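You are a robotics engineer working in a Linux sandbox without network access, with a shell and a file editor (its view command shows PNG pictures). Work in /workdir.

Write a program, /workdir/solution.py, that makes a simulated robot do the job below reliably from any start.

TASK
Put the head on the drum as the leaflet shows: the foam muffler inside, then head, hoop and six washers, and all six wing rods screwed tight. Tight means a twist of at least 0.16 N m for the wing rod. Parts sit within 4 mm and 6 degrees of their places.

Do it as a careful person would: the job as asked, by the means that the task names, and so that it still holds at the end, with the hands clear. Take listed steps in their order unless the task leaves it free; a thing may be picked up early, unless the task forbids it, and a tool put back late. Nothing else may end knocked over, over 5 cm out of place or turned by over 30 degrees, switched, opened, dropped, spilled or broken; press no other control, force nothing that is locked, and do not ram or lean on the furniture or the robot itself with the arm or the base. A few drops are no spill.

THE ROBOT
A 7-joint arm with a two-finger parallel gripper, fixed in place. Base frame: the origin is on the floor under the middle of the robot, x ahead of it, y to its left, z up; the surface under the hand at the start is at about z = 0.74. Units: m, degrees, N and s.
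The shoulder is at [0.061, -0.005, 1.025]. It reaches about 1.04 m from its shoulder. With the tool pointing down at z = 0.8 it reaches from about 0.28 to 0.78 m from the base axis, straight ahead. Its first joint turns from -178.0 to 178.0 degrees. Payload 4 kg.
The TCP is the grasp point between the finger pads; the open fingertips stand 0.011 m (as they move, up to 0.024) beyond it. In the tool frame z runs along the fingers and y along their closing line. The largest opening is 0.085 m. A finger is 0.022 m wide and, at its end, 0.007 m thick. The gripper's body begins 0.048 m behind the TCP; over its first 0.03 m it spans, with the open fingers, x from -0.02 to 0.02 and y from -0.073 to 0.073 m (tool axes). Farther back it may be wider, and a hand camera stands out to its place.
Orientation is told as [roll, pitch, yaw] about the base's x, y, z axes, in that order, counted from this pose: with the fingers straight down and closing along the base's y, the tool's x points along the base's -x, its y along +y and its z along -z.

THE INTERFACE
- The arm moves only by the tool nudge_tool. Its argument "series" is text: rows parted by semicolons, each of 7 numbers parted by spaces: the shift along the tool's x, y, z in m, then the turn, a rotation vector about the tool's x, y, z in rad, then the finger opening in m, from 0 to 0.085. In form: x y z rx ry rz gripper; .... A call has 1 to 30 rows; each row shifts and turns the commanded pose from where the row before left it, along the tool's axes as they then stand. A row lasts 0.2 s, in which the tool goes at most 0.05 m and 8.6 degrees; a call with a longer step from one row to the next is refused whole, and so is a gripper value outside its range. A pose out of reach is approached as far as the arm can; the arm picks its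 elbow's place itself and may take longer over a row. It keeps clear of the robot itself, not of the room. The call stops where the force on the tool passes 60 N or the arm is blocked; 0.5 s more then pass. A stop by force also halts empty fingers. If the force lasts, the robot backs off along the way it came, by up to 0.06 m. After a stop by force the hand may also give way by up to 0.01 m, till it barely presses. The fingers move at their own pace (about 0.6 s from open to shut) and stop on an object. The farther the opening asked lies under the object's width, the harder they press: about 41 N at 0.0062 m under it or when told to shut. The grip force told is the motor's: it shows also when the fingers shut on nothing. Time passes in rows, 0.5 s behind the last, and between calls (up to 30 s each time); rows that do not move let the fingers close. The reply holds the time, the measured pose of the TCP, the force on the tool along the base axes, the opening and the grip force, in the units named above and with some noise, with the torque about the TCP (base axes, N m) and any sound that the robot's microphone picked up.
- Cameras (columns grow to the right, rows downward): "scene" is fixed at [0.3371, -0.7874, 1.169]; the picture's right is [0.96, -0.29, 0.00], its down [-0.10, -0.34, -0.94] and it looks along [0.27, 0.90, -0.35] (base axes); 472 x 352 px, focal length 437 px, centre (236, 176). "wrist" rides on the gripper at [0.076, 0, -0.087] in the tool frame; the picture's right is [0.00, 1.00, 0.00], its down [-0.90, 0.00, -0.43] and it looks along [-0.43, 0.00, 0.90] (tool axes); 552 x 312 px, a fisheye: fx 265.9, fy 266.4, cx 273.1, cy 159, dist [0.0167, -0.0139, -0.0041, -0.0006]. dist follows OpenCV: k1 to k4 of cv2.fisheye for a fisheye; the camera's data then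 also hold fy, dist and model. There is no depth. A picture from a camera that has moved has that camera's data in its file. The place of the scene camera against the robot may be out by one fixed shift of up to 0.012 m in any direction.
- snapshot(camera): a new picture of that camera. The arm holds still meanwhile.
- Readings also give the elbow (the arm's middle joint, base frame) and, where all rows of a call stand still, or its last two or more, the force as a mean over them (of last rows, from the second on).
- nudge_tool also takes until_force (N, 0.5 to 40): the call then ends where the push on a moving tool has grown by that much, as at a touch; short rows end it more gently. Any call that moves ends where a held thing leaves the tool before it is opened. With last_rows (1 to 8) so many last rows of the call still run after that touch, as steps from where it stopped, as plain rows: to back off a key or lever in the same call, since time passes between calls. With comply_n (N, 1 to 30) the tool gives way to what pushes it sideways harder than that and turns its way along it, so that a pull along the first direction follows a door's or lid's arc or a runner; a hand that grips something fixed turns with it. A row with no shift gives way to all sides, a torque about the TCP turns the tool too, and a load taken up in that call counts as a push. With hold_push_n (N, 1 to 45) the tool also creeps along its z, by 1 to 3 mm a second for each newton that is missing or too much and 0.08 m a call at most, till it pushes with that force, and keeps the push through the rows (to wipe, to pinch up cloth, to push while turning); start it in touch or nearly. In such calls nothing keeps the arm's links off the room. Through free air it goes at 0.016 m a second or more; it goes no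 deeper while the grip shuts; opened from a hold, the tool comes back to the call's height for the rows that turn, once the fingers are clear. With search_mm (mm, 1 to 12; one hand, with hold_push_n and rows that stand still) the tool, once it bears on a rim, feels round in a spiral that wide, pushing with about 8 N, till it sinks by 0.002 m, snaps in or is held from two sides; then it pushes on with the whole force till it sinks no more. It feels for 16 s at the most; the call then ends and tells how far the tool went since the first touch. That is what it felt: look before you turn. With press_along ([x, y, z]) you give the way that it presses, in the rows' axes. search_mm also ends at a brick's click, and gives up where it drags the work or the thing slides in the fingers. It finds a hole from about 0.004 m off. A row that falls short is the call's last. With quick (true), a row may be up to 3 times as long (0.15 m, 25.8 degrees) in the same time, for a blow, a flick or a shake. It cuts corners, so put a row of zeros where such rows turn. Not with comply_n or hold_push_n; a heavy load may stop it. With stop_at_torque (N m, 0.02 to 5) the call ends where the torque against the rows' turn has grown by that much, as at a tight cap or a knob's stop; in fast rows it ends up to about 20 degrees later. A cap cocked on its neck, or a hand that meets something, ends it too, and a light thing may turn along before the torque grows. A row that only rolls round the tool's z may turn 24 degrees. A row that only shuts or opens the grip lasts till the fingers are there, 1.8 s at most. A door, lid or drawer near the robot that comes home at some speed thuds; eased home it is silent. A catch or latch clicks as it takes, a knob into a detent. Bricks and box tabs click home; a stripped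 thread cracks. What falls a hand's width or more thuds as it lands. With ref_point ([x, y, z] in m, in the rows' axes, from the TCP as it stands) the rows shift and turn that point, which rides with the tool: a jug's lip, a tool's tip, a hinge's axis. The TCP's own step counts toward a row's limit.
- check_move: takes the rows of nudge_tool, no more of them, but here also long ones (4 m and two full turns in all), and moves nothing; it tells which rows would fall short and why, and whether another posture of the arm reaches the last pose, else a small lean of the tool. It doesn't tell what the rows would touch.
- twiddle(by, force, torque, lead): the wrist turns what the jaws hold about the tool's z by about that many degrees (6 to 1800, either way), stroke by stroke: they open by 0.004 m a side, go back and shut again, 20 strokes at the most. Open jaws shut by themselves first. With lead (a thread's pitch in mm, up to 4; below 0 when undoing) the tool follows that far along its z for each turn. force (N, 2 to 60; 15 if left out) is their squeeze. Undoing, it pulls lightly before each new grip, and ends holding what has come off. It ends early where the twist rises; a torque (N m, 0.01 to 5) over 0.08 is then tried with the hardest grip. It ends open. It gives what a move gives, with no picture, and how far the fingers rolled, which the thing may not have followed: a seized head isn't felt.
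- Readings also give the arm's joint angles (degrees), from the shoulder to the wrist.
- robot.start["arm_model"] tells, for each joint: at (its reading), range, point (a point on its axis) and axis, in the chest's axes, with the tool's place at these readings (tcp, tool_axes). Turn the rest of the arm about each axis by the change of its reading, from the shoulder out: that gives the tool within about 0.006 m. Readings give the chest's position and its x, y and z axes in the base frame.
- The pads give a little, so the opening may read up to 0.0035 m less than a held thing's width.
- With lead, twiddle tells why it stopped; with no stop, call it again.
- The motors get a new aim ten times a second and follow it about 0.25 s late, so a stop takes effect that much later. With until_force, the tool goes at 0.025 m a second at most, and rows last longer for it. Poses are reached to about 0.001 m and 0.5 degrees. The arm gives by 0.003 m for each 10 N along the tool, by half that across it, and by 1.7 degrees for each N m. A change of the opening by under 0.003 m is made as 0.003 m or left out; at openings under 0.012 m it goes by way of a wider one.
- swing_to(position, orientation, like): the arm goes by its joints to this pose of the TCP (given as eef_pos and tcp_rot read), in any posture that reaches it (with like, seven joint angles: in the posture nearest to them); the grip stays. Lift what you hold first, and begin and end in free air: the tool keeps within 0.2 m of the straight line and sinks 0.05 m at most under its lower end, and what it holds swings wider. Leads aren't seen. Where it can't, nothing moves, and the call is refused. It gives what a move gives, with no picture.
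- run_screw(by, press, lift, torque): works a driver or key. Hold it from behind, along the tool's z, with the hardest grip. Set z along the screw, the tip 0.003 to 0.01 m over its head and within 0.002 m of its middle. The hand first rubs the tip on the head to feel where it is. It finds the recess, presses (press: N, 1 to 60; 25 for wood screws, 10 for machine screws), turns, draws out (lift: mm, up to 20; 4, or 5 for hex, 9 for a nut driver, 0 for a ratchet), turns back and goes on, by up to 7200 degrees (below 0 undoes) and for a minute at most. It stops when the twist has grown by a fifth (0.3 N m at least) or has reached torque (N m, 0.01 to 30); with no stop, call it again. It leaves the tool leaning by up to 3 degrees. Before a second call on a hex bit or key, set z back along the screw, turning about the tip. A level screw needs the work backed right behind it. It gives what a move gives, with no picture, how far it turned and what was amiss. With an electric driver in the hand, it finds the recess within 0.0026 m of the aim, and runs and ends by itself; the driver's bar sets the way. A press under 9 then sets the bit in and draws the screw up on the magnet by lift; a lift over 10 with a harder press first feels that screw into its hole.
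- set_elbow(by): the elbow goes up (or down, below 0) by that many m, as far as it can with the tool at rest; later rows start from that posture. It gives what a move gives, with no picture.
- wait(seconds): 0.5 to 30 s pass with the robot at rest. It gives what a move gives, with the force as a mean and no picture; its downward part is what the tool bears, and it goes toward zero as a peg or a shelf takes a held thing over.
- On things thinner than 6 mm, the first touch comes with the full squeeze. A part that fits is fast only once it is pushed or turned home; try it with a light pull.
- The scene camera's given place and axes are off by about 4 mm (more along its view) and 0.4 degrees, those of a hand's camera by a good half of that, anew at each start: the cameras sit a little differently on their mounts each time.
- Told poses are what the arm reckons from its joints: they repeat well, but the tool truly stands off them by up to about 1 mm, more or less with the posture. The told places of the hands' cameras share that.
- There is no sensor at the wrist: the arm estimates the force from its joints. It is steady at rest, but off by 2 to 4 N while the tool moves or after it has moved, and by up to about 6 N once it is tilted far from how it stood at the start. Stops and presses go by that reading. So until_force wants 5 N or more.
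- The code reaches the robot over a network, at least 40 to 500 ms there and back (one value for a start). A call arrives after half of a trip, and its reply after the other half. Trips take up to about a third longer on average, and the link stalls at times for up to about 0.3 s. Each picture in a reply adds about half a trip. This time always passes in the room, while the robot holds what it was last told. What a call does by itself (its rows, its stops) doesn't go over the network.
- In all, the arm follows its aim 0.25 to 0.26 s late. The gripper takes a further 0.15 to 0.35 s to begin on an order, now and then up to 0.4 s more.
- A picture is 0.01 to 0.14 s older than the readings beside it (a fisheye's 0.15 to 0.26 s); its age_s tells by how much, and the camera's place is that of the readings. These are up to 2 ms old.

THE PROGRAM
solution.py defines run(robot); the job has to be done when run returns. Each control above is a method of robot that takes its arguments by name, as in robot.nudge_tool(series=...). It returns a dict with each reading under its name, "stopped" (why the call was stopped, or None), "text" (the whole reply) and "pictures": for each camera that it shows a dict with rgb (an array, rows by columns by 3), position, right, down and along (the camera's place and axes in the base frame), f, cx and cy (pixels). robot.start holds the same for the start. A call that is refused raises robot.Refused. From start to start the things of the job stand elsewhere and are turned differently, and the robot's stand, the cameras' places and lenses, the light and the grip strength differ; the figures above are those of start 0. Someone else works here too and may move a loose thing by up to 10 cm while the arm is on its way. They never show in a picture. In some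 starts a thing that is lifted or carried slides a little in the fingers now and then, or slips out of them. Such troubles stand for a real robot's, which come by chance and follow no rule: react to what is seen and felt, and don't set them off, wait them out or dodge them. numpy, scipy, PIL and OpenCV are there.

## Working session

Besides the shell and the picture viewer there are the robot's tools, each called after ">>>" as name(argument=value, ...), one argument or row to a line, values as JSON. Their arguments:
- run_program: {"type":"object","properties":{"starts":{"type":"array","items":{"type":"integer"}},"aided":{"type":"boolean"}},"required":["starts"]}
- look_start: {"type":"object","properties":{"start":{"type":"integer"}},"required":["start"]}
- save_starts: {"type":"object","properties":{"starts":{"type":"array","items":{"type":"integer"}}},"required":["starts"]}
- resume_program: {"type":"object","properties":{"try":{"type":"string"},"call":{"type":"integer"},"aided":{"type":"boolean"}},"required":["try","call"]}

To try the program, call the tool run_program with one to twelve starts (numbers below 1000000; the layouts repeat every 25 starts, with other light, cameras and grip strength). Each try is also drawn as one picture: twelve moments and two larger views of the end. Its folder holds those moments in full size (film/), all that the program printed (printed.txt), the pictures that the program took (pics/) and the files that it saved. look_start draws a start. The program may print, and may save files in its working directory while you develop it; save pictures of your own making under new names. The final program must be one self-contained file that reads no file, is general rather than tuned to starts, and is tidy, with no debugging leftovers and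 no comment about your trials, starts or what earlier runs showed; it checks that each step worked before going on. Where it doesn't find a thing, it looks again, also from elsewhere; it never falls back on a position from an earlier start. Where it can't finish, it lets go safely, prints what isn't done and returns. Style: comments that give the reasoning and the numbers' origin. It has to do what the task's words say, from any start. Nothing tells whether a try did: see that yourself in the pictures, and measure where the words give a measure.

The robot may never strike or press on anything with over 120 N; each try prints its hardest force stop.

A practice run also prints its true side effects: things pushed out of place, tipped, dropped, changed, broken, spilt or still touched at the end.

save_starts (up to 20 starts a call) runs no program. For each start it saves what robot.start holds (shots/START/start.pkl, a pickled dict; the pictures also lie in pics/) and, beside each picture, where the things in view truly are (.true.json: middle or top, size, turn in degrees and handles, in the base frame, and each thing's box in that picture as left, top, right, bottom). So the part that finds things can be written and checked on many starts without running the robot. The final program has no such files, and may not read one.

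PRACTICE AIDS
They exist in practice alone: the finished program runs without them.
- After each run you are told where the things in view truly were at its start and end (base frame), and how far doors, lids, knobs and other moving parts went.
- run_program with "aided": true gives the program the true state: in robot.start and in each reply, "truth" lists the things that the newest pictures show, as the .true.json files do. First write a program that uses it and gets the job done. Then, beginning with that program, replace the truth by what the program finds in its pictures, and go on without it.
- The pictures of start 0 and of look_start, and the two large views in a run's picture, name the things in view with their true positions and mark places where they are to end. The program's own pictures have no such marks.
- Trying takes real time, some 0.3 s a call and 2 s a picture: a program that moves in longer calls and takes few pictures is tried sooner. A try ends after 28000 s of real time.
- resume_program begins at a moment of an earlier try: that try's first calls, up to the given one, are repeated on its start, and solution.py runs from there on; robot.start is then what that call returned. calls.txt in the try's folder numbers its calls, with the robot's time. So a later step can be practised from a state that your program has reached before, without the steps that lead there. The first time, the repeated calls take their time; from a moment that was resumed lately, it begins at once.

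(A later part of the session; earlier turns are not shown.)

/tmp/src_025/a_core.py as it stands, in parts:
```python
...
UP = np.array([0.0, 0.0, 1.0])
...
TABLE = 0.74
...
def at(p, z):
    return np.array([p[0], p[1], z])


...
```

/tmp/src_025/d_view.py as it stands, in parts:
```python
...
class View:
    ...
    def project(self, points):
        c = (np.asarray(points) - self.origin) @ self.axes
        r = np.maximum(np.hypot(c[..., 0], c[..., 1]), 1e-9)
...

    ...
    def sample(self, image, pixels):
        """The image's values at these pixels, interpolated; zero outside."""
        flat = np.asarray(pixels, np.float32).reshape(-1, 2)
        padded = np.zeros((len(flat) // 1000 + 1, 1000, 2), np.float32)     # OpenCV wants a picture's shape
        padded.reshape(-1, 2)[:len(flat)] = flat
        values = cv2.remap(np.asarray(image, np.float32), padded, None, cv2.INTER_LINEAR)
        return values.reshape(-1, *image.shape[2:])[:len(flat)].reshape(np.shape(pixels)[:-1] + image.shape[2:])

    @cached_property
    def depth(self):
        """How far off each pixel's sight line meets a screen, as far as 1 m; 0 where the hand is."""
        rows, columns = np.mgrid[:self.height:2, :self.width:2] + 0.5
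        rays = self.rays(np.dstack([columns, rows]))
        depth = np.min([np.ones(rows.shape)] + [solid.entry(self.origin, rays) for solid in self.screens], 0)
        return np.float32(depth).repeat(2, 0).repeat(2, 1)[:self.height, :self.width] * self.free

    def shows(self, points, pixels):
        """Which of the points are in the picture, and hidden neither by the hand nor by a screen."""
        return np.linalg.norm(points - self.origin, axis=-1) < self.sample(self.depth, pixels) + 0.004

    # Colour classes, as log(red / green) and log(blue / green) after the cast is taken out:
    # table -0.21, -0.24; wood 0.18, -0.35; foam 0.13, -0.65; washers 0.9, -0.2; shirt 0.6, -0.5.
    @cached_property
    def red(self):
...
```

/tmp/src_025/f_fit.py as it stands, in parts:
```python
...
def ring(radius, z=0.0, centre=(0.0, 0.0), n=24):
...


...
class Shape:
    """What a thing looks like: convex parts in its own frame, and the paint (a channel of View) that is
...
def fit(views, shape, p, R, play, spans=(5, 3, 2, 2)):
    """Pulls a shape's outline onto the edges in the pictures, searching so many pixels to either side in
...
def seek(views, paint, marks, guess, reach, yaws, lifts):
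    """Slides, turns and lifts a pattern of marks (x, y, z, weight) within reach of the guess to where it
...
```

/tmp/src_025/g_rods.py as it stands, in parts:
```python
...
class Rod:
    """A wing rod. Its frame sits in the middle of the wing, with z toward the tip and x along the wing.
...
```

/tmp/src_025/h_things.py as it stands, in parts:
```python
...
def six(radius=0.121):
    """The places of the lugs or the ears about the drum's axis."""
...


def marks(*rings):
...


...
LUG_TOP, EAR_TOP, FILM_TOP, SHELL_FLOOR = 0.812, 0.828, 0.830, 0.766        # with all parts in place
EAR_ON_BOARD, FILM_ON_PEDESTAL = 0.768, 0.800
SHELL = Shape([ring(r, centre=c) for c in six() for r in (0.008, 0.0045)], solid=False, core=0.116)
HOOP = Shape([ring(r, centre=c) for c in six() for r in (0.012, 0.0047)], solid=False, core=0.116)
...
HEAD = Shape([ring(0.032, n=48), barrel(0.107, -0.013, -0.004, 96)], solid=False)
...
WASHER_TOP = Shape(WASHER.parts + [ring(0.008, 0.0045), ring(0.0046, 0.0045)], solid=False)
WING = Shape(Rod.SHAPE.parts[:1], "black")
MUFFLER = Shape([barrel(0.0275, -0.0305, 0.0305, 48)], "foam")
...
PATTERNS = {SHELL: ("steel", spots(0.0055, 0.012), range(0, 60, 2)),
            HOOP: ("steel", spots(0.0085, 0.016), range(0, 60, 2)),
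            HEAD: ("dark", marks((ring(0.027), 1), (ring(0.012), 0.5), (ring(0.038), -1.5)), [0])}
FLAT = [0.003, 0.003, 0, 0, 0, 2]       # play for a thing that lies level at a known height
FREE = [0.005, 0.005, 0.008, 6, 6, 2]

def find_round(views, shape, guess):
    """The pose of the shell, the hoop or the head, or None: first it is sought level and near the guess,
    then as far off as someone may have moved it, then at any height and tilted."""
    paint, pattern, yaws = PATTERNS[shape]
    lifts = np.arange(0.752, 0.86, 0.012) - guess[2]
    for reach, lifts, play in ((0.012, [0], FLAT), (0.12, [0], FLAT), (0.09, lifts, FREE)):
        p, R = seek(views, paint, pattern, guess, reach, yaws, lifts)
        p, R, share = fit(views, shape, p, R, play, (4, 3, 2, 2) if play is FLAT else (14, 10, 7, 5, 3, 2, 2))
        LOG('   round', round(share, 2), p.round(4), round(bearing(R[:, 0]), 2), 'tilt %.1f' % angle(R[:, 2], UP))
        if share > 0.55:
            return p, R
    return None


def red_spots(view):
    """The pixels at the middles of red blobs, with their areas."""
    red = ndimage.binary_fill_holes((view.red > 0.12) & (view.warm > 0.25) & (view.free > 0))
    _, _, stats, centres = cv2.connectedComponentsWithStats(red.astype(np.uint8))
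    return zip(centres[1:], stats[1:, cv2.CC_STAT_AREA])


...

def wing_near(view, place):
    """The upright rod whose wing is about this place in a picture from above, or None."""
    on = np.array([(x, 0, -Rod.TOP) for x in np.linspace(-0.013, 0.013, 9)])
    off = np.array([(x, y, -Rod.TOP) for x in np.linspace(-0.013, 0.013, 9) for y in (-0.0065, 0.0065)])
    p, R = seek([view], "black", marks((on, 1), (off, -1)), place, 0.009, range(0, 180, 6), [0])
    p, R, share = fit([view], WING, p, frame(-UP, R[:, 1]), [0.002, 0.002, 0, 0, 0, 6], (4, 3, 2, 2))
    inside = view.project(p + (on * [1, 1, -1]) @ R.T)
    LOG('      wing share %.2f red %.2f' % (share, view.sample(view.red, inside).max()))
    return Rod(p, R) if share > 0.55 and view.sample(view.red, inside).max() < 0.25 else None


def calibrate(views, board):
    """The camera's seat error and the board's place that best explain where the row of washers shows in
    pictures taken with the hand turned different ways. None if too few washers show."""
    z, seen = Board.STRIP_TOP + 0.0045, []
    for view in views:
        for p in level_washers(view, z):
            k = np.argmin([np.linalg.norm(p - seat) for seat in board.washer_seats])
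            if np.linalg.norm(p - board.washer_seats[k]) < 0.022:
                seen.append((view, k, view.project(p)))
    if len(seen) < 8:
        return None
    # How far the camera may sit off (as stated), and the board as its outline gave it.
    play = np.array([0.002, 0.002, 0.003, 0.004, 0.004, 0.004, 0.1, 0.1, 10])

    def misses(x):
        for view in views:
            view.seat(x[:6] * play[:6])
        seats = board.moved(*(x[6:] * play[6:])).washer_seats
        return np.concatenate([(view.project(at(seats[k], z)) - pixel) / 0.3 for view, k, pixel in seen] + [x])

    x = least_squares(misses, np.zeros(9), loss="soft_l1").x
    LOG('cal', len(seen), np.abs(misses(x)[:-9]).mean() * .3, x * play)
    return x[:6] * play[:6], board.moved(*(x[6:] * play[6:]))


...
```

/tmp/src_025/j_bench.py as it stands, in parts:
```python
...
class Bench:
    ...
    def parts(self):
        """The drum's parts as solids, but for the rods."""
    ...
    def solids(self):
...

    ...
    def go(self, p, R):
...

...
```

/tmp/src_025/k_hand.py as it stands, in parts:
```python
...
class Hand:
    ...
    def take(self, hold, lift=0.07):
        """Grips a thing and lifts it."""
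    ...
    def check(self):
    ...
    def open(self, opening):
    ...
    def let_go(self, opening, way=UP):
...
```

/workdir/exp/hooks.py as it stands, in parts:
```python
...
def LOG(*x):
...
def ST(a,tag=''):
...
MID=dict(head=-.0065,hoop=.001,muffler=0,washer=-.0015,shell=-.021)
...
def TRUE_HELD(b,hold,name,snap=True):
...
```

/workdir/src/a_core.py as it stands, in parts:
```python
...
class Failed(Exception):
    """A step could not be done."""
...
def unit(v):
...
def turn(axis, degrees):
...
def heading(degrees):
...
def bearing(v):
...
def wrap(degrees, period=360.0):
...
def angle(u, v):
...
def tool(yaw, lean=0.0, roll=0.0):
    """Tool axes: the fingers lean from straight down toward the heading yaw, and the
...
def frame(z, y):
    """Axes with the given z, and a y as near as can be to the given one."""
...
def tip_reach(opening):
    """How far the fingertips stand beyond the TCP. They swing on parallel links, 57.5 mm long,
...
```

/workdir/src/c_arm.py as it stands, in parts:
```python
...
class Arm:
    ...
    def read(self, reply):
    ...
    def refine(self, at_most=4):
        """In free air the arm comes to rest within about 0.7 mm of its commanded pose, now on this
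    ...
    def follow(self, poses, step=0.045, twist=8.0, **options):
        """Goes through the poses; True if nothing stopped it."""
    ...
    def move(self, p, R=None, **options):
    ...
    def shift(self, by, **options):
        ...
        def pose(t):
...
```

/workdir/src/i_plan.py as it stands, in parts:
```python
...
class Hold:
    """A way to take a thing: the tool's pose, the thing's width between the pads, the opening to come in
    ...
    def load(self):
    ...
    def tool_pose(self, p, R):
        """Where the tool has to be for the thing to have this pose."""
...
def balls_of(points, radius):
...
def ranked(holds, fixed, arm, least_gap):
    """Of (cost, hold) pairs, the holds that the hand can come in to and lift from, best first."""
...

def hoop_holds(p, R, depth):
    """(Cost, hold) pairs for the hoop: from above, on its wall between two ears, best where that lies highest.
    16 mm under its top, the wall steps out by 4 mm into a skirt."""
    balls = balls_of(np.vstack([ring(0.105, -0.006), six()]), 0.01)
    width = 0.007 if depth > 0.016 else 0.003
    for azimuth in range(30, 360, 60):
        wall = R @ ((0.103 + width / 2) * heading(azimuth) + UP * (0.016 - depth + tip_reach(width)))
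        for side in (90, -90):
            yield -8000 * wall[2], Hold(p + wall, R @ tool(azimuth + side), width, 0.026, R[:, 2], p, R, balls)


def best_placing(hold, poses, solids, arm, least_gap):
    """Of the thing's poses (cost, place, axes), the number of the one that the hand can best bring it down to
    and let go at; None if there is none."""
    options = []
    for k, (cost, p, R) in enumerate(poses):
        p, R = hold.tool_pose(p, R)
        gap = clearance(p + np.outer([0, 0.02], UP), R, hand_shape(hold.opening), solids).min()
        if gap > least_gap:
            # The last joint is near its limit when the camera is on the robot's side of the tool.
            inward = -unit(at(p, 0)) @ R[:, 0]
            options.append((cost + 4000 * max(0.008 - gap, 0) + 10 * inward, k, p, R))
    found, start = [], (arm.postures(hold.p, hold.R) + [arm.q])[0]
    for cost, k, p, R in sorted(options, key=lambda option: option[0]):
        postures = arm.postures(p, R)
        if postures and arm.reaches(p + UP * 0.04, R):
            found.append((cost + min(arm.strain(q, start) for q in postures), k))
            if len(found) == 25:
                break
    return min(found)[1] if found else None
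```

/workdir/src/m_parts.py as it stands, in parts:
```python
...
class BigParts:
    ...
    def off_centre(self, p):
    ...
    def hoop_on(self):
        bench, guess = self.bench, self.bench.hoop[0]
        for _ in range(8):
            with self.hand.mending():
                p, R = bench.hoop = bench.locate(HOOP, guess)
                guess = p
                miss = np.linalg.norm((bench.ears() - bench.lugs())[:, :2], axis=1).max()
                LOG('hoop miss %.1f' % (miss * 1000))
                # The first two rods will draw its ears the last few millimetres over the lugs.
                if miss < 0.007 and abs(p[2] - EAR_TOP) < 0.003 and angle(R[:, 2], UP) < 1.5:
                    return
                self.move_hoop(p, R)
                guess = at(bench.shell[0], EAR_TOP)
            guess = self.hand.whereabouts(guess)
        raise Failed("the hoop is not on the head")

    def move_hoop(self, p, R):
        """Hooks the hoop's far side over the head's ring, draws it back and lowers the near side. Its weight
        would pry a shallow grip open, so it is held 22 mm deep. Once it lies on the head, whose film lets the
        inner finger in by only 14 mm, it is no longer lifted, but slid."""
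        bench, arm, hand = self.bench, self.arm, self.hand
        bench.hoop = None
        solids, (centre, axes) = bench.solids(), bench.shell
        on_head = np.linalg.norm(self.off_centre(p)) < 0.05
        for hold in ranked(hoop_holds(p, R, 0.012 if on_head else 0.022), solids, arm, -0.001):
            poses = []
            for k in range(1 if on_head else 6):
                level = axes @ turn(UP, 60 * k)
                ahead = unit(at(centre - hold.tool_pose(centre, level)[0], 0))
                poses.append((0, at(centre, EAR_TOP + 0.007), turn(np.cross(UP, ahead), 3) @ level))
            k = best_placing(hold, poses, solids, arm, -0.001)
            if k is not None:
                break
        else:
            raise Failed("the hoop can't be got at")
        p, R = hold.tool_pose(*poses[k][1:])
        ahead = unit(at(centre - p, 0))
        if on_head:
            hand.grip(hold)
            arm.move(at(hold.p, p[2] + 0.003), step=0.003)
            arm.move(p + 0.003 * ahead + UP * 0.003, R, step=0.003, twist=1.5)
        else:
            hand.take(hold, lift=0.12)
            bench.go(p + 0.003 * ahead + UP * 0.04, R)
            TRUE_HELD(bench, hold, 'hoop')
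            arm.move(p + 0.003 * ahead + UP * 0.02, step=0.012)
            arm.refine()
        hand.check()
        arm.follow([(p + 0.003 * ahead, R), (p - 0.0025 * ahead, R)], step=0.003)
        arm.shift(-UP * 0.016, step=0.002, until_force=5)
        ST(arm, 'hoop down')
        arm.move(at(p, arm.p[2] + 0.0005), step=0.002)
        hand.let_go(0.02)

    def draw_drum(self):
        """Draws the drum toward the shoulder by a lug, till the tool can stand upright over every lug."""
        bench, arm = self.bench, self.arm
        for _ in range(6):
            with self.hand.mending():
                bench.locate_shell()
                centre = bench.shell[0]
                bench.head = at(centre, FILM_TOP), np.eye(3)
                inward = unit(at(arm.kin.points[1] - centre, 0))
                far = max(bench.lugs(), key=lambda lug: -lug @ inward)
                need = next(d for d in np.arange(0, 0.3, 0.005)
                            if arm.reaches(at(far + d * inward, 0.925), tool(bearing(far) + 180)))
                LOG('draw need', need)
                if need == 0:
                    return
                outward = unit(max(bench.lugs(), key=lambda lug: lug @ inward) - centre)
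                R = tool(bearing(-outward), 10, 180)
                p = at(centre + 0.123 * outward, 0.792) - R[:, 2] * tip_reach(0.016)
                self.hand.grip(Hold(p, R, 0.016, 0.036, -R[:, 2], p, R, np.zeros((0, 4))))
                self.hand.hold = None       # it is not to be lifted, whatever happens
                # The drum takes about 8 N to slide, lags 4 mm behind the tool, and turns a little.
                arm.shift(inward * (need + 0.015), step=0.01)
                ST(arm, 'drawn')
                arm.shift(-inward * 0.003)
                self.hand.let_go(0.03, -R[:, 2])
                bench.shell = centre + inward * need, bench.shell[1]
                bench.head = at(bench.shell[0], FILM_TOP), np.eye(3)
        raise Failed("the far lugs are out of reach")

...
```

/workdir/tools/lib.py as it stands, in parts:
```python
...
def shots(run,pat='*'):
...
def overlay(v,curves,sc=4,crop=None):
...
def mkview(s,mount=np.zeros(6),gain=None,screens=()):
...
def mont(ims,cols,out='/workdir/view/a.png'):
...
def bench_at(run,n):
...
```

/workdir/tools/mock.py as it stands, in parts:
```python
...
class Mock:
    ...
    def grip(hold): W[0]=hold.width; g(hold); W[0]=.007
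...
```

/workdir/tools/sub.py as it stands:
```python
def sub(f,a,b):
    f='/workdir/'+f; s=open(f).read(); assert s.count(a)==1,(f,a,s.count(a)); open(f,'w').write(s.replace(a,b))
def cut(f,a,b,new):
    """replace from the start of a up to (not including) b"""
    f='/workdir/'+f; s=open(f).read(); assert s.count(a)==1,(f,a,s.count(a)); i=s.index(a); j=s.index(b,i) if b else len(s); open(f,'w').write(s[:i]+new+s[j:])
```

```bash
cd /workdir && python3 - <<'EOF'
exec(open('tools/sub.py').read())
cut('src/i_plan.py','def hoop_holds(','def best_placing','''def hoop_holds(p, R, floor):
    """(Cost, hold) pairs for the hoop: from above, on its wall between two ears, best where that lies highest.
    16 mm under its top, the wall steps out by 4 mm into a skirt. The hoop's weight would pry a weak grip off
    the bare wall, so the pads go down to the skirt if the floor inside the hoop lets them."""
    balls = balls_of(np.vstack([ring(0.105, -0.006), six()]), 0.01)
    for azimuth in range(30, 360, 60):
        room = (p + R @ (0.104 * heading(azimuth)))[2] + 0.0145 - floor
        depth, width = (min(room, 0.022), 0.007) if room > 0.0195 else (0.012, 0.003)
        wall = R @ ((0.103 + width / 2) * heading(azimuth) + UP * (0.016 - depth + tip_reach(width)))
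        for side in (90, -90):
            yield -8000 * wall[2] - 4000 * depth, Hold(p + wall, R @ tool(azimuth + side), width, 0.026, R[:, 2], p, R, balls)


''')
cut('src/m_parts.py','    def move_hoop(','    def draw_drum','''    def move_hoop(self, p, R):
        """Hooks the hoop's far side over the head's ring, draws it back and lowers the near side. A hoop that
        is on the head too far for a deep grip is not lifted, but slid round and pressed down."""
        bench, arm, hand = self.bench, self.arm, self.hand
        bench.hoop = None
        solids, (centre, axes) = bench.solids(), bench.shell
        on_head = np.linalg.norm(self.off_centre(p)) < 0.1
        for hold in ranked(hoop_holds(p, R, FILM_TOP if on_head else TABLE), solids, arm, -0.001):
            lifted, poses = hold.width > 0.005, []
            for k in range(1 if on_head else 6):
                level = axes @ turn(UP, 60 * k)
                ahead = unit(at(centre - hold.tool_pose(centre, level)[0], 0))
                # With its droop of a degree, the near side's skirt is just over the ring, the far side's 8 mm down it.
                poses.append((0, at(centre, EAR_TOP + 0.01), turn(np.cross(UP, ahead), 1.3) @ level) if lifted else
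                             (0, at(centre, EAR_TOP + 0.002), level))
            k = best_placing(hold, poses, solids, arm, -0.001)
            if k is not None:
                break
        else:
            raise Failed("the hoop can't be got at")
        p, R = hold.tool_pose(*poses[k][1:])
        ahead = unit(at(centre - p, 0))
        LOG('PLAN hoop', hold.width, on_head)
        if lifted:
            hand.take(hold, lift=0.05 if on_head else 0.12)
            bench.go(p + 0.003 * ahead + UP * 0.04, R)
            hand.check()
            TRUE_HELD(bench, hold, 'hoop')
            arm.move(p + 0.003 * ahead + UP * 0.02, step=0.012)
            arm.refine()
            arm.follow([(p + 0.003 * ahead, R), (p - 0.0025 * ahead, R)], step=0.003)
        else:
            hand.grip(hold)
            arm.move(p, R, step=0.002, twist=1.5)
        arm.shift(-UP * 0.018, step=0.002, until_force=5)
        ST(arm, 'hoop down')
        arm.move(at(p, arm.p[2] + 0.0005), step=0.002)
        hand.let_go(0.02)

''')
sub('src/m_parts.py',"angle(R[:, 2], UP) < 1.5:\n                    return\n                self.move_hoop","angle(R[:, 2], UP) < 1.2:\n                    return\n                self.move_hoop")
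EOF
grep -hE "located hoop" runs/025_start*/log.txt runs/024_start127/log.txt runs/024_start126/log.txt| sed -E 's/ +/ /g' | cut -c1-170 | awk 'NR%2==0' | head -40
```

```text
 located hoop shot 22 [-0.0273 -0.0021 0.8341] true-model [-0.5 -0.5 -1.1] tilt 3/3.6 yaw -0.0 | free 0.77 [0.1 0.1 0. ] tilt 3.7
 located hoop shot 26 [-0.0277 -0.0017 0.8337] true-model [-0. -0.9 -0.7] tilt 4/3.5 yaw -0.1 | free 0.76 [ 0. 0. -0.] tilt 3.6
 located hoop shot 30 [-0.0274 -0.0019 0.8337] true-model [-0.3 -0.7 -0.7] tilt 4/3.6 yaw 0.2 | free 0.79 [0. 0.1 0. ] tilt 3.7
 located hoop shot 34 [-0.0278 -0.0013 0.8336] true-model [-1. -0.3 -0.6] tilt 4/4.2 yaw -0.3 | free 0.78 [ 0.1 0. -0. ] tilt 4.3
 located hoop shot 20 [-0.0356 -0.0042 0.8337] true-model [ 1. -0.7 -0.7] tilt 3/3.3 yaw -0.3 | free 0.81 [-0. -0.1 -0. ] tilt 3.3
 located hoop shot 24 [-0.0347 -0.0055 0.8331] true-model [ 0.1 -0.4 -1.1] tilt 5/4.8 yaw -0.1 | free 0.81 [ 0. -0. -0.] tilt 4.8
 located hoop shot 28 [-0.0348 -0.005 0.8331] true-model [ 0.2 -0.9 -1.1] tilt 5/4.8 yaw 0.3 | free 0.83 [-0. -0.1 -0. ] tilt 4.8
 located hoop shot 32 [-0.0348 -0.0051 0.8332] true-model [ 0.2 0.2 -1.1] tilt 5/4.9 yaw -0.4 | free 0.84 [-0. -0. -0.] tilt 4.9
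 located hoop shot 20 [-0.0521 -0.0119 0.8332] true-model [-0.5 -0.1 -0.2] tilt 3/2.9 yaw 0.0 | free 0.75 [ 0. -0.1 -0. ] tilt 3.0
 located hoop shot 24 [-0.0521 -0.0115 0.8331] true-model [-0.5 -0.4 -1.1] tilt 3/2.7 yaw -0.2 | free 0.75 [-0. -0.1 -0. ] tilt 2.8
 located hoop shot 28 [-0.0517 -0.0112 0.8329] true-model [-0.9 -0.7 -0.9] tilt 3/2.7 yaw -0.2 | free 0.76 [ 0. -0.1 -0. ] tilt 2.7
 located hoop shot 32 [-0.0538 -0.0106 0.828 ] true-model [ 1.2 -0.5 4. ] tilt 3/0.0 yaw -0.7 | free 0.55 [ 0.6 -0.1 -0.3] tilt 1.6
 located hoop shot 36 [-0.052 -0.011 0.8324] true-model [-0.6 -0. -0.4] tilt 2/2.4 yaw -0.2 | free 0.79 [ 0. -0. -0.] tilt 2.5
 located hoop shot 40 [-0.0519 -0.0104 0.8326] true-model [-0.7 -0.5 -0.6] tilt 2/2.5 yaw -0.1 | free 0.79 [-0. -0. -0.] tilt 2.5
 located hoop shot 44 [-0.0521 -0.0101 0.8326] true-model [-0.5 -0.9 -0.6] tilt 3/2.4 yaw -0.5 | free 0.74 [-0. -0. -0.] tilt 2.5
 located hoop shot 48 [-0.0521 -0.0105 0.8328] true-model [-0.5 -0.5 -0.8] tilt 3/2.6 yaw -0.2 | free 0.79 [-0. -0. -0.] tilt 2.6
 located hoop shot 143 [-0.0351 -0.0022 0.8336] true-model [ 0.3 0. -0.6] tilt 4/3.7 yaw 0.6 | free 0.82 [0. 0.1 0. ] tilt 3.8
 located hoop shot 93 [ 0.0011 -0.311 0.7716] true-model [-1.7 -0.3 -1.6] tilt 1/1.3 yaw 0.5 | free 0.86 [0. 0. 0.] tilt 1.3
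 located hoop shot 101 [-0.0223 -0.2938 0.7777] true-model [-1.4 0.5 -1.7] tilt 4/4.3 yaw 0.3 | free 0.88 [ 0. -0. 0.] tilt 4.3
 located hoop shot 111 [-0.0433 -0.2881 0.7824] true-model [-0.5 -0.2 -1.4] tilt 7/6.7 yaw 0.2 | free 0.83 [ 0. -0. 0.] tilt 6.7
 located hoop shot 119 [-0.0971 -0.3223 0.7845] true-model [-0.6 0.1 -1.5] tilt 8/7.6 yaw -0.6 | free 0.82 [ 0.1 -0. 0. ] tilt 7.7
```

```bash
cd /workdir && python3 - <<'EOF'
exec(open('tools/sub.py').read())
cut('src/h_things.py','def find_round(','def red_spots','''def find_round(views, shape, guess):
    """The pose of the shell, the hoop or the head, or None: it is sought near the guess, then as far off as
    someone may have moved it, then at any height. It counts as level at the guess's height, which is more
    exact, unless a free pose fits the pictures clearly better."""
    paint, pattern, yaws = PATTERNS[shape]
    for reach, lifts in ((0.012, [0]), (0.12, [0]), (0.09, np.arange(0.752, 0.86, 0.012) - guess[2])):
        p, R = seek(views, paint, pattern, guess, reach, yaws, lifts)
        level = fit(views, shape, at(p, guess[2]), R, FLAT, (4, 3, 2, 2))
        free = fit(views, shape, p, R, FREE, (14, 10, 7, 5, 3, 2, 2))
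        LOG('   round %.2f %.2f' % (level[2], free[2]), free[0].round(4), 'tilt %.1f' % angle(free[1][:, 2], UP))
        p, R, share = level if level[2] > free[2] - 0.07 else free
        if share > 0.58:
            return p, R
    return None


''')
EOF
cat > /tmp/t1.py <<'EOF'
exec(open('/workdir/tools/lib.py').read())
import re,time
LOG=lambda *a:L.append(' '.join(map(str,a)))
for run in sys.argv[1:]:
    seen=0
    for line in open(f'/workdir/runs/{run}/log.txt'):
        m=re.search(r'located (\w+) shot (\d+)',line)
        if not m: continue
        name,n=m[1],int(m[2]); ss=[shots(run,'%03d'%i)[0] for i in (n-1,n)]
        seen+=1
        if seen>16: break
        b,_=bench_at(run,n); views=[mkview(s,s['mount'],s['gain'],b.board.solids) for s in ss]
        t=[t for s in ss for t in s['truth'] if name in t['name']]
        if not t: continue
        t=t[-1]; c=np.array(t['centre']); z={'shell':LUG_TOP,'head':FILM_TOP if c[2]>.81 else FILM_ON_PEDESTAL,'hoop':EAR_TOP if c[2]>.81 else EAR_ON_BOARD}[name]
        L=[]; pose=find_round(views,{'shell':SHELL,'head':HEAD,'hoop':HOOP}[name],at(c,z)+[.002,-.002,0])
        print(run[-3:],n,name,'true tilt',t['tilt'],'z',c[2],pose and ('got %.1f'%angle(pose[1][:,2],UP),((pose[0]+MID[name]*UP-c)*1000).round(1)),'|',' '.join(L))
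EOF
(python3 /tmp/t1.py 025_start140 025_start126 024_start125 024_start130 024_start146 > /tmp/o1.txt & python3 /tmp/t1.py 024_start149 024_start140 024_start131 024_start128 024_start133 024_start139 > /tmp/o2.txt; wait); cat /tmp/o1.txt /tmp/o2.txt | sed -E 's/ +/ /g; s/array//' | cut -c1-150 | awk '{print}' | grep -vE "true tilt 0 .*got 0.0" ; cat /tmp/o1.txt /tmp/o2.txt | grep -E "true tilt 0 .*got 0.0" | sed -E 's/.* (shell|head|hoop) .*round ([0-9.]+) ([0-9.]+).*/\1 \2 \3/' | sort | awk '{printf "%s; ", $0}'
```

```text
140 20 hoop true tilt 3 z 0.834 ('got 2.9', ([0.5, 0.2, 0.1])) | round 0.48 0.75 [0.6065 0.1532 0.8331] tilt 2.9
140 22 hoop true tilt 3 z 0.833 ('got 2.9', ([ 0.3, -0.2, 1. ])) | round 0.52 0.81 [0.6063 0.1528 0.833 ] tilt 2.9
140 24 hoop true tilt 3 z 0.833 ('got 2.7', ([0.5, 0.4, 1.1])) | round 0.53 0.75 [0.6065 0.1534 0.8331] tilt 2.7
140 26 hoop true tilt 3 z 0.833 ('got 2.7', ([0.7, 0.5, 0.8])) | round 0.54 0.81 [0.6067 0.1535 0.8328] tilt 2.7
140 28 hoop true tilt 3 z 0.833 ('got 2.7', ([0.9, 0.7, 0.9])) | round 0.54 0.76 [0.6069 0.1537 0.8329] tilt 2.7
140 30 hoop true tilt 3 z 0.833 ('got 2.5', ([0.8, 1.1, 0.9])) | round 0.49 0.77 [0.6068 0.1541 0.8329] tilt 2.5
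140 32 hoop true tilt 3 z 0.833 ('got 2.7', ([ 0.3, -0.1, 0.7])) | round 0.54 0.79 [0.6063 0.1539 0.8327] tilt 2.7
140 34 hoop true tilt 3 z 0.842 ('got 3.0', ([0.5, 0.5, 0.4])) | round 0.34 0.56 [0.6034 0.1651 0.836 ] tilt 1.4 round 0.34 0.56 [0.6034 0.1651 0.836 
140 36 hoop true tilt 2 z 0.833 ('got 2.4', ([0.6, 0. , 0.4])) | round 0.54 0.79 [0.6066 0.154 0.8324] tilt 2.4
140 38 hoop true tilt 2 z 0.833 ('got 2.5', ([1. , 0.3, 0.4])) | round 0.54 0.75 [0.606 0.1543 0.8324] tilt 2.5
126 19 hoop true tilt 0 z 0.769 ('got 0.4', ([1.1, 0.3, 1.5])) | round 0.83 0.91 [ 0.6841 -0.2797 0.7695] tilt 0.4
126 22 hoop true tilt 3 z 0.834 ('got 3.4', ([0.3, 0.3, 0.7])) | round 0.45 0.80 [0.6303 0.0133 0.8337] tilt 3.4
126 24 hoop true tilt 4 z 0.834 ('got 3.5', ([0.2, 0.7, 0.7])) | round 0.45 0.81 [0.6302 0.0137 0.8337] tilt 3.5
126 26 hoop true tilt 4 z 0.834 ('got 3.4', ([-0. , 0.8, 0.4])) | round 0.45 0.78 [0.63 0.0138 0.8334] tilt 3.4
126 28 hoop true tilt 4 z 0.834 ('got 3.8', ([0. , 0.9, 0.8])) | round 0.45 0.78 [0.63 0.0139 0.8338] tilt 3.8
126 30 hoop true tilt 4 z 0.834 ('got 3.6', ([0.3, 0.6, 0.6])) | round 0.47 0.80 [0.6303 0.0136 0.8336] tilt 3.6
126 32 hoop true tilt 4 z 0.834 ('got 3.8', ([0.6, 0.2, 0.4])) | round 0.46 0.78 [0.6306 0.0142 0.8334] tilt 3.8
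126 34 hoop true tilt 4 z 0.834 ('got 4.1', ([0.9, 0.1, 0.4])) | round 0.49 0.78 [0.6299 0.0141 0.8334] tilt 4.1
139 322 hoop true tilt 0 z 0.769 ('got 0.3', ([ 0.3, -0.1, 1.2])) | round 0.82 0.89 [ 0.6833 -0.3301 0.7692] tilt 0.3
head 0.81 0.83; head 0.82 0.80; head 0.82 0.85; head 0.83 0.76; head 0.84 0.78; head 0.85 0.79; head 0.85 0.80; head 0.87 0.80; head 0.87 0.81; head 0.87 0.86; head 0.89 0.88; head 0.89 0.88; head 0.89 0.89; head 0.89 0.89; head 0.89 0.90; head 0.90 0.89; head 0.90 0.89; head 0.90 0.90; head 0.91 0.91; head 0.91 0.91; head 0.91 0.91; head 0.92 0.92; head 0.92 0.92; head 0.93 0.93; head 0.93 0.93; hoop 0.72 0.75; hoop 0.75 0.76; hoop 0.78 0.80; hoop 0.78 0.83; hoop 0.79 0.84; hoop 0.80 0.83; hoop 0.80 0.85; hoop 0.80 0.85; hoop 0.81 0.87; hoop 0.85 0.89; hoop 0.86 0.86; hoop 0.86 0.89; hoop 0.87 0.90; hoop 0.87 0.91; hoop 0.89 0.90; hoop 0.91 0.91; hoop 0.92 0.92; hoop 0.92 0.94; shell 0.68 0.68; shell 0.70 0.55; shell 0.70 0.70; shell 0.72 0.70; shell 0.72 0.72; shell 0.73 0.56; shell 0.73 0.72; shell 0.73 0.74; shell 0.74 0.61; shell 0.74 0.73; shell 0.74 0.75; shell 0.75 0.60; shell 0.75 0.73; shell 0.75 0.75; shell 0.75 0.76; shell 0.76 0.75; shell 0.76 0.76; shell 0.76 0.76; shell 0.76 0.76; shell 0.76 0.77; shell 0.76 0.77; shell 0.76 0.77; shell 0.76 0.77; shell 0.76 0.77; shell 0.76 0.78; shell 0.77 0.59; shell 0.77 0.63; shell 0.77 0.76; shell 0.77 0.77; shell 0.77 0.77; shell 0.78 0.62; shell 0.78 0.77; shell 0.78 0.79; shell 0.79 0.62; shell 0.79 0.78; shell 0.79 0.82; shell 0.80 0.62; shell 0.80 0.80; shell 0.80 0.81; shell 0.80 0.82; shell 0.81 0.81; shell 0.82 0.82; shell 0.82 0.82; shell 0.82 0.82; shell 0.84 0.81; shell 0.84 0.83; shell 0.86 0.86; shell 0.87 0.89; 
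```

```bash
cd /workdir && sed -i 's/level\[2\] > free\[2\] - 0.07/level[2] > free[2] - 0.13/' src/h_things.py && cat > /tmp/w0.py <<'EOF'
exec(open('/workdir/tools/lib.py').read())
import re
def wingshots():
    out=[]
    for run in sorted(glob.glob('/workdir/runs/024_start*')):
        for line in open(run+'/log.txt'):
            m=re.search(r'wing (\d) shot (\d+)',line)
            if not m: continue
            s=pickle.load(open(run+'/shot_%03d.pkl'%int(m[2]),'rb')); k=int(m[1])
            lug=s['shell'][0]+s['shell'][1]@six()[k]
            t=min([t for t in s['truth'] if 'rod' in t['name']],key=lambda t:np.linalg.norm((t['centre']-lug)[:2]),default=None)
            out.append((run[-3:],int(m[2]),k,s,lug,t,line))
    return out
EOF
cat > /tmp/w1.py <<'EOF'
exec(open('/tmp/w0.py').read())
W=wingshots(); print(len(W)); ims=[]
for run,n,k,s,lug,t,line in W[::max(1,len(W)//40)][:40]:
    v=mkview(s,s['mount'],s['gain']); c=v.project(at(t['centre'],t['centre'][2]+.0325))
    im=overlay(v,[],3,(c[0],c[1],80,80)); cv2.putText(im,f'{run} {n} k{k}',(2,14),0,.5,(0,255,255)); ims.append(im)
mont(ims,8)
EOF
python3 /tmp/w1.py
```

```text
68
```

View /workdir/view/a.png

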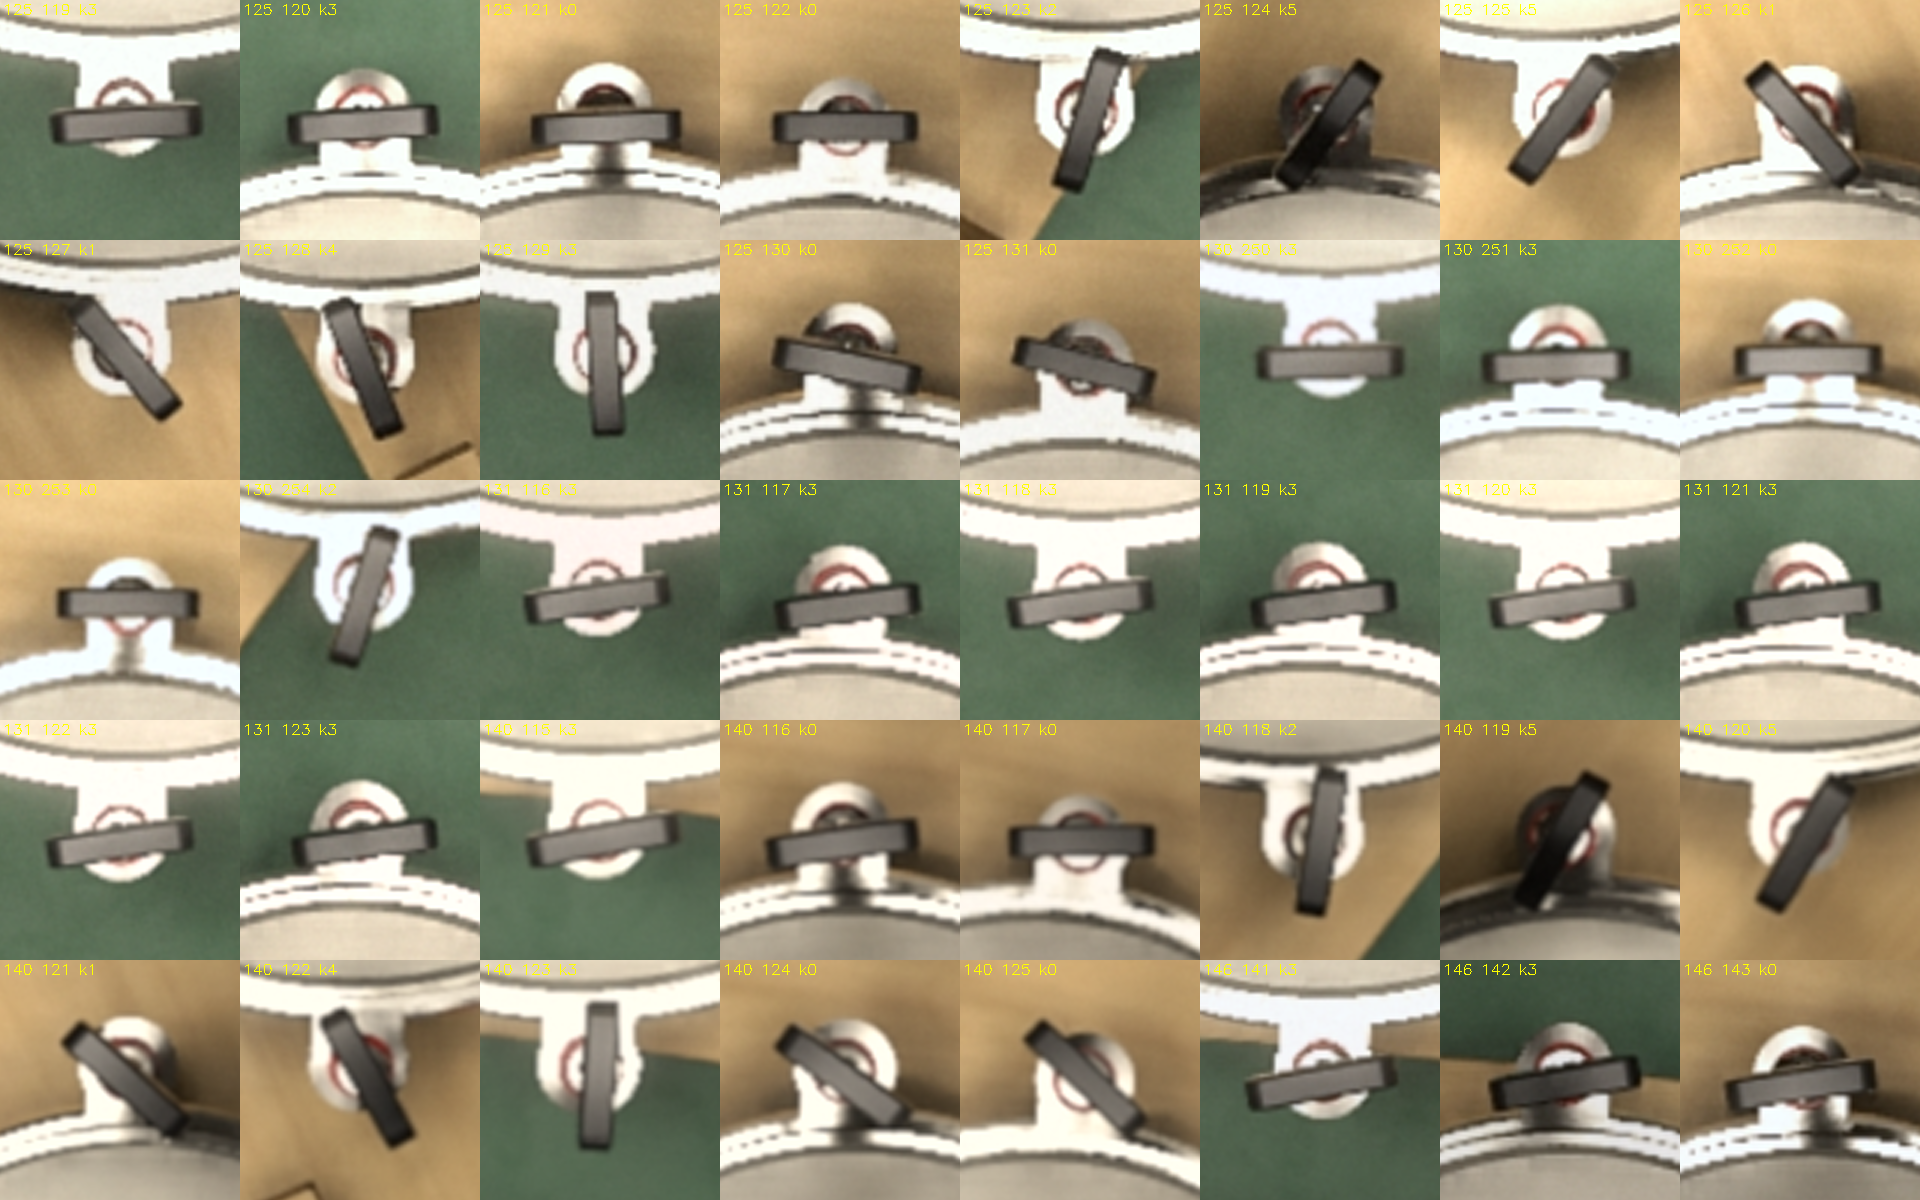

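```bash
cd /workdir && python3 - <<'EOF'
exec(open('tools/sub.py').read())
sub('src/d_view.py','''    @cached_property
    def black(self):
        return -self.log.max(2)

''','''    @cached_property
    def dusky(self):
        """High for black and for the grey sheen of a wing's top; low for white and for all colours."""
        value = self.smooth.max(2)
        neutral = np.maximum(np.minimum((self.greyness - 0.1) / 0.12, (0.4 - self.warm) / 0.15), (60 - value) / 20)
        return np.clip(neutral, 0, 1) * np.clip(1.1 - value / 230, 0, 1)

''')
sub('src/h_things.py','WING = Shape(Rod.SHAPE.parts[:1], "black")','WING = Shape(Rod.SHAPE.parts[:1], "dusky")')
cut('src/h_things.py','def wing_near(','def calibrate','''def wing_near(view, place):
    """The upright rod whose wing is about this place in a picture from above, or None."""
    on = np.array([(x, y, -Rod.TOP) for x in np.linspace(-0.014, 0.014, 9) for y in (-0.0015, 0.0015)])
    off = np.vstack([on * [1, 4.4, 1], [(x, y, -Rod.TOP) for x in (-0.02, 0.02) for y in (-0.002, 0.002)]])
    options = []
    for first in range(0, 180, 45):     # in the shade the chrome is dusky too, so each way round gets its fit
        p, R = seek([view], "dusky", marks((on, 1), (off, -1)), place, 0.009, range(first, first + 45, 5), [0])
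        options.append(fit([view], WING, p, frame(-UP, R[:, 1]), [0.002, 0.002, 0, 0, 0, 6], (4, 3, 2, 2)))
    p, R, share = max(options, key=lambda option: option[2])
    inside = view.sample(view.dusky, view.project(p + (on * [1, 1, -1]) @ R.T))
    LOG('      wing share %s inside %.2f' % (np.round([o[2] for o in options], 2), np.percentile(inside, 15)))
    return Rod(p, R) if share > 0.55 and np.percentile(inside, 15) > 0.2 else None


''')
EOF
grep -n "black" src/*.py | grep -v '#' | head
cat > /tmp/w1.py <<'EOF'
exec(open('/tmp/w0.py').read())
W=wingshots(); rng=np.random.default_rng(0); LOG=lambda *a:L.append(' '.join(map(str,a)))
for run,n,k,s,lug,t,line in W:
    v=mkview(s,s['mount'],s['gain']); c=at(t['centre'],t['centre'][2]+.0255); L=[]
    rod=wing_near(v,c+at(rng.uniform(-.005,.005,2),0))
    print(run,n,k,rod and (((rod.p-c)*1000).round(1)[:2].tolist(),round(wrap(bearing(rod.R[:,0])-t['yaw'],180))),L[0][16:])
EOF
python3 /tmp/w1.py
```

```text
src/d_view.py:29:        """The pixels that show neither the fingers nor the lens's black corners."""
src/d_view.py:101:        """High for black and for the grey sheen of a wing's top; low for white and for all colours."""
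src/d_view.py:108:        """Zero for the table, for wood and for their blends; 0.3 for black, white and steel."""
src/d_view.py:127:        black as only a wing is, or a thin warm streak, the steel shank, on the green table."""
src/d_view.py:134:        black = np.maximum(np.minimum((dent - 0.3) / 0.4, (0.45 - value / light) / 0.15),
src/d_view.py:139:        rod = np.clip(np.maximum(rod, black), 0, 1)
125 119 3 ([-0.0, -1.1], 2)  [0.23 0.6  0.77 0.26] inside 0.50
125 120 3 ([0.4, -0.6], 1)  [0.29 0.67 0.7  0.34] inside 0.44
125 121 0 ([-0.6, -0.8], 1)  [0.2  0.47 0.75 0.29] inside 0.46
125 122 0 ([-0.3, -0.5], 0)  [0.29 0.49 0.83 0.24] inside 0.62
125 123 2 ([-0.3, -1.4], 0)  [0.31 0.39 0.84 0.34] inside 0.55
125 124 5 ([-1.9, 0.7], 2)  [0.34 0.69 0.69 0.4 ] inside 0.77
125 125 5 ([-0.4, 0.8], 0)  [0.23 0.73 0.74 0.23] inside 0.58
125 126 1 ([-0.5, -1.0], -2)  [0.27 0.41 0.79 0.37] inside 0.45
125 127 1 ([-0.3, -1.2], 0)  [0.14 0.42 0.75 0.27] inside 0.58
125 128 4 ([-0.4, -0.4], 0)  [0.39 0.82 0.84 0.31] inside 0.60
125 129 3 ([-0.1, -0.6], 0)  [0.81 0.32 0.26 0.67] inside 0.49
125 130 0 ([-1.2, -1.1], -2)  [0.28 0.62 0.47 0.28] inside 0.52
125 131 0 ([-0.6, -0.9], -1)  [0.19 0.57 0.38 0.3 ] inside 0.62
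130 250 3 ([1.0, -1.3], 0)  [0.22 0.18 0.62 0.76] inside 0.45
130 251 3 ([1.5, -0.6], 1)  [0.35 0.28 0.43 0.8 ] inside 0.39
130 252 0 ([1.3, -0.8], 1)  [0.33 0.38 0.45 0.7 ] inside 0.36
130 253 0 ([1.4, -0.7], 1)  [0.29 0.24 0.31 0.62] inside 0.48
130 254 2 ([0.6, -0.0], 1)  [0.2  0.23 0.2  0.76] inside 0.50
131 116 3 ([1.0, 0.9], 0)  [0.44 0.68 0.27 0.17] inside 0.47
131 117 3 ([1.8, 0.8], 0)  [0.46 0.75 0.45 0.29] inside 0.53
131 118 3 ([-0.1, 1.0], 0)  [0.46 0.77 0.3  0.17] inside 0.43
131 119 3 ([0.7, 0.4], 0)  [0.39 0.79 0.31 0.22] inside 0.51
131 120 3 ([-2.0, -1.9], -1)  [0.47 0.71 0.26 0.18] inside 0.37
131 121 3 ([1.0, 0.6], 0)  [0.35 0.82 0.37 0.24] inside 0.49
131 122 3 ([-0.5, 0.6], 0)  [0.39 0.81 0.32 0.21] inside 0.42
131 123 3 ([0.8, 0.1], 0)  [0.34 0.82 0.41 0.27] inside 0.49
140 115 3 ([0.1, -0.7], 0)  [0.27 0.26 0.73 0.39] inside 0.45
140 116 0 ([0.1, -0.0], 2)  [0.22 0.34 0.7  0.38] inside 0.55
140 117 0 ([0.6, 0.3], 0)  [0.26 0.32 0.8  0.34] inside 0.66
140 118 2 ([0.5, -0.1], 1)  [0.21 0.29 0.8  0.33] inside 0.60
140 119 5 None  [0.34 0.41 0.55 0.39] inside 0.86
140 120 5 ([1.2, 0.4], 0)  [0.12 0.74 0.86 0.14] inside 0.75
140 121 1 ([1.0, -0.9], -2)  [0.27 0.2  0.74 0.32] inside 0.55
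140 122 4 ([1.2, 0.6], 0)  [0.22 0.42 0.72 0.31] inside 0.69
140 123 3 ([1.3, 0.6], 0)  [0.83 0.28 0.28 0.7 ] inside 0.45
140 124 0 ([0.8, -0.5], 2)  [0.3  0.68 0.23 0.3 ] inside 0.53
140 125 0 ([-1.1, -4.3], -1)  [0.4  0.64 0.21 0.25] inside 0.53
146 141 3 ([-0.3, -0.2], -1)  [0.19 0.32 0.75 0.33] inside 0.56
146 142 3 ([0.5, 1.2], 0)  [0.23 0.44 0.84 0.34] inside 0.68
146 143 0 ([-0.7, -0.1], 0)  [0.23 0.39 0.63 0.47] inside 0.57
146 144 0 ([-0.3, -0.1], 1)  [0.24 0.28 0.8  0.29] inside 0.66
146 145 2 ([0.2, 0.4], 2)  [0.32 0.23 0.86 0.33] inside 0.61
146 146 5 None  [0.37 0.43 0.52 0.44] inside 0.82
146 147 1 ([0.6, -0.4], 2)  [0.23 0.38 0.77 0.42] inside 0.56
146 148 4 ([0.1, 1.0], 0)  [0.34 0.8  0.84 0.39] inside 0.64
146 149 3 ([-1.1, -0.4], -1)  [0.78 0.37 0.26 0.25] inside 0.48
146 150 3 ([0.2, 0.1], 1)  [0.77 0.46 0.26 0.27] inside 0.60
146 151 3 ([0.6, 0.5], 3)  [0.8  0.28 0.37 0.25] inside 0.66
146 152 3 ([0.6, 0.2], 1)  [0.81 0.48 0.14 0.32] inside 0.63
146 153 3 ([4.9, 2.4], 2)  [0.62 0.41 0.33 0.22] inside 0.64
146 154 3 ([0.1, 0.2], 1)  [0.77 0.41 0.19 0.21] inside 0.65
146 155 3 ([0.2, 0.1], 2)  [0.82 0.39 0.31 0.36] inside 0.67
149 133 3 ([0.2, 0.1], 1)  [0.27 0.8  0.88 0.36] inside 0.50
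149 134 0 ([-0.5, -0.7], 4)  [0.27 0.45 0.62 0.26] inside 0.34
149 135 0 ([-0.5, -0.5], -1)  [0.3  0.62 0.65 0.43] inside 0.45
149 136 2 ([0.0, -0.7], 1)  [0.25 0.38 0.81 0.31] inside 0.45
149 137 5 ([-0.6, 0.8], 4)  [0.48 0.68 0.7  0.36] inside 0.70
149 138 1 ([-1.2, -1.2], -3)  [0.21 0.43 0.72 0.25] inside 0.41
149 139 1 ([0.1, -1.0], 1)  [0.25 0.41 0.85 0.29] inside 0.55
149 140 4 ([-0.1, -0.8], -1)  [0.3  0.77 0.57 0.2 ] inside 0.62
149 141 3 ([-1.0, -0.6], 0)  [0.21 0.24 0.85 0.48] inside 0.48
149 142 3 ([-0.7, -0.2], 0)  [0.28 0.42 0.73 0.5 ] inside 0.39
149 143 3 ([-0.2, -0.8], 2)  [0.2  0.23 0.85 0.61] inside 0.50
149 144 3 ([0.5, -1.4], 2)  [0.29 0.31 0.85 0.81] inside 0.40
149 145 3 ([-0.4, -0.4], 1)  [0.17 0.26 0.87 0.59] inside 0.48
149 146 3 ([0.3, -1.3], 2)  [0.23 0.3  0.77 0.7 ] inside 0.40
149 147 3 ([-0.5, -0.6], 0)  [0.19 0.23 0.88 0.46] inside 0.47
149 148 3 ([0.2, -1.2], 2)  [0.18 0.25 0.82 0.47] inside 0.38
```

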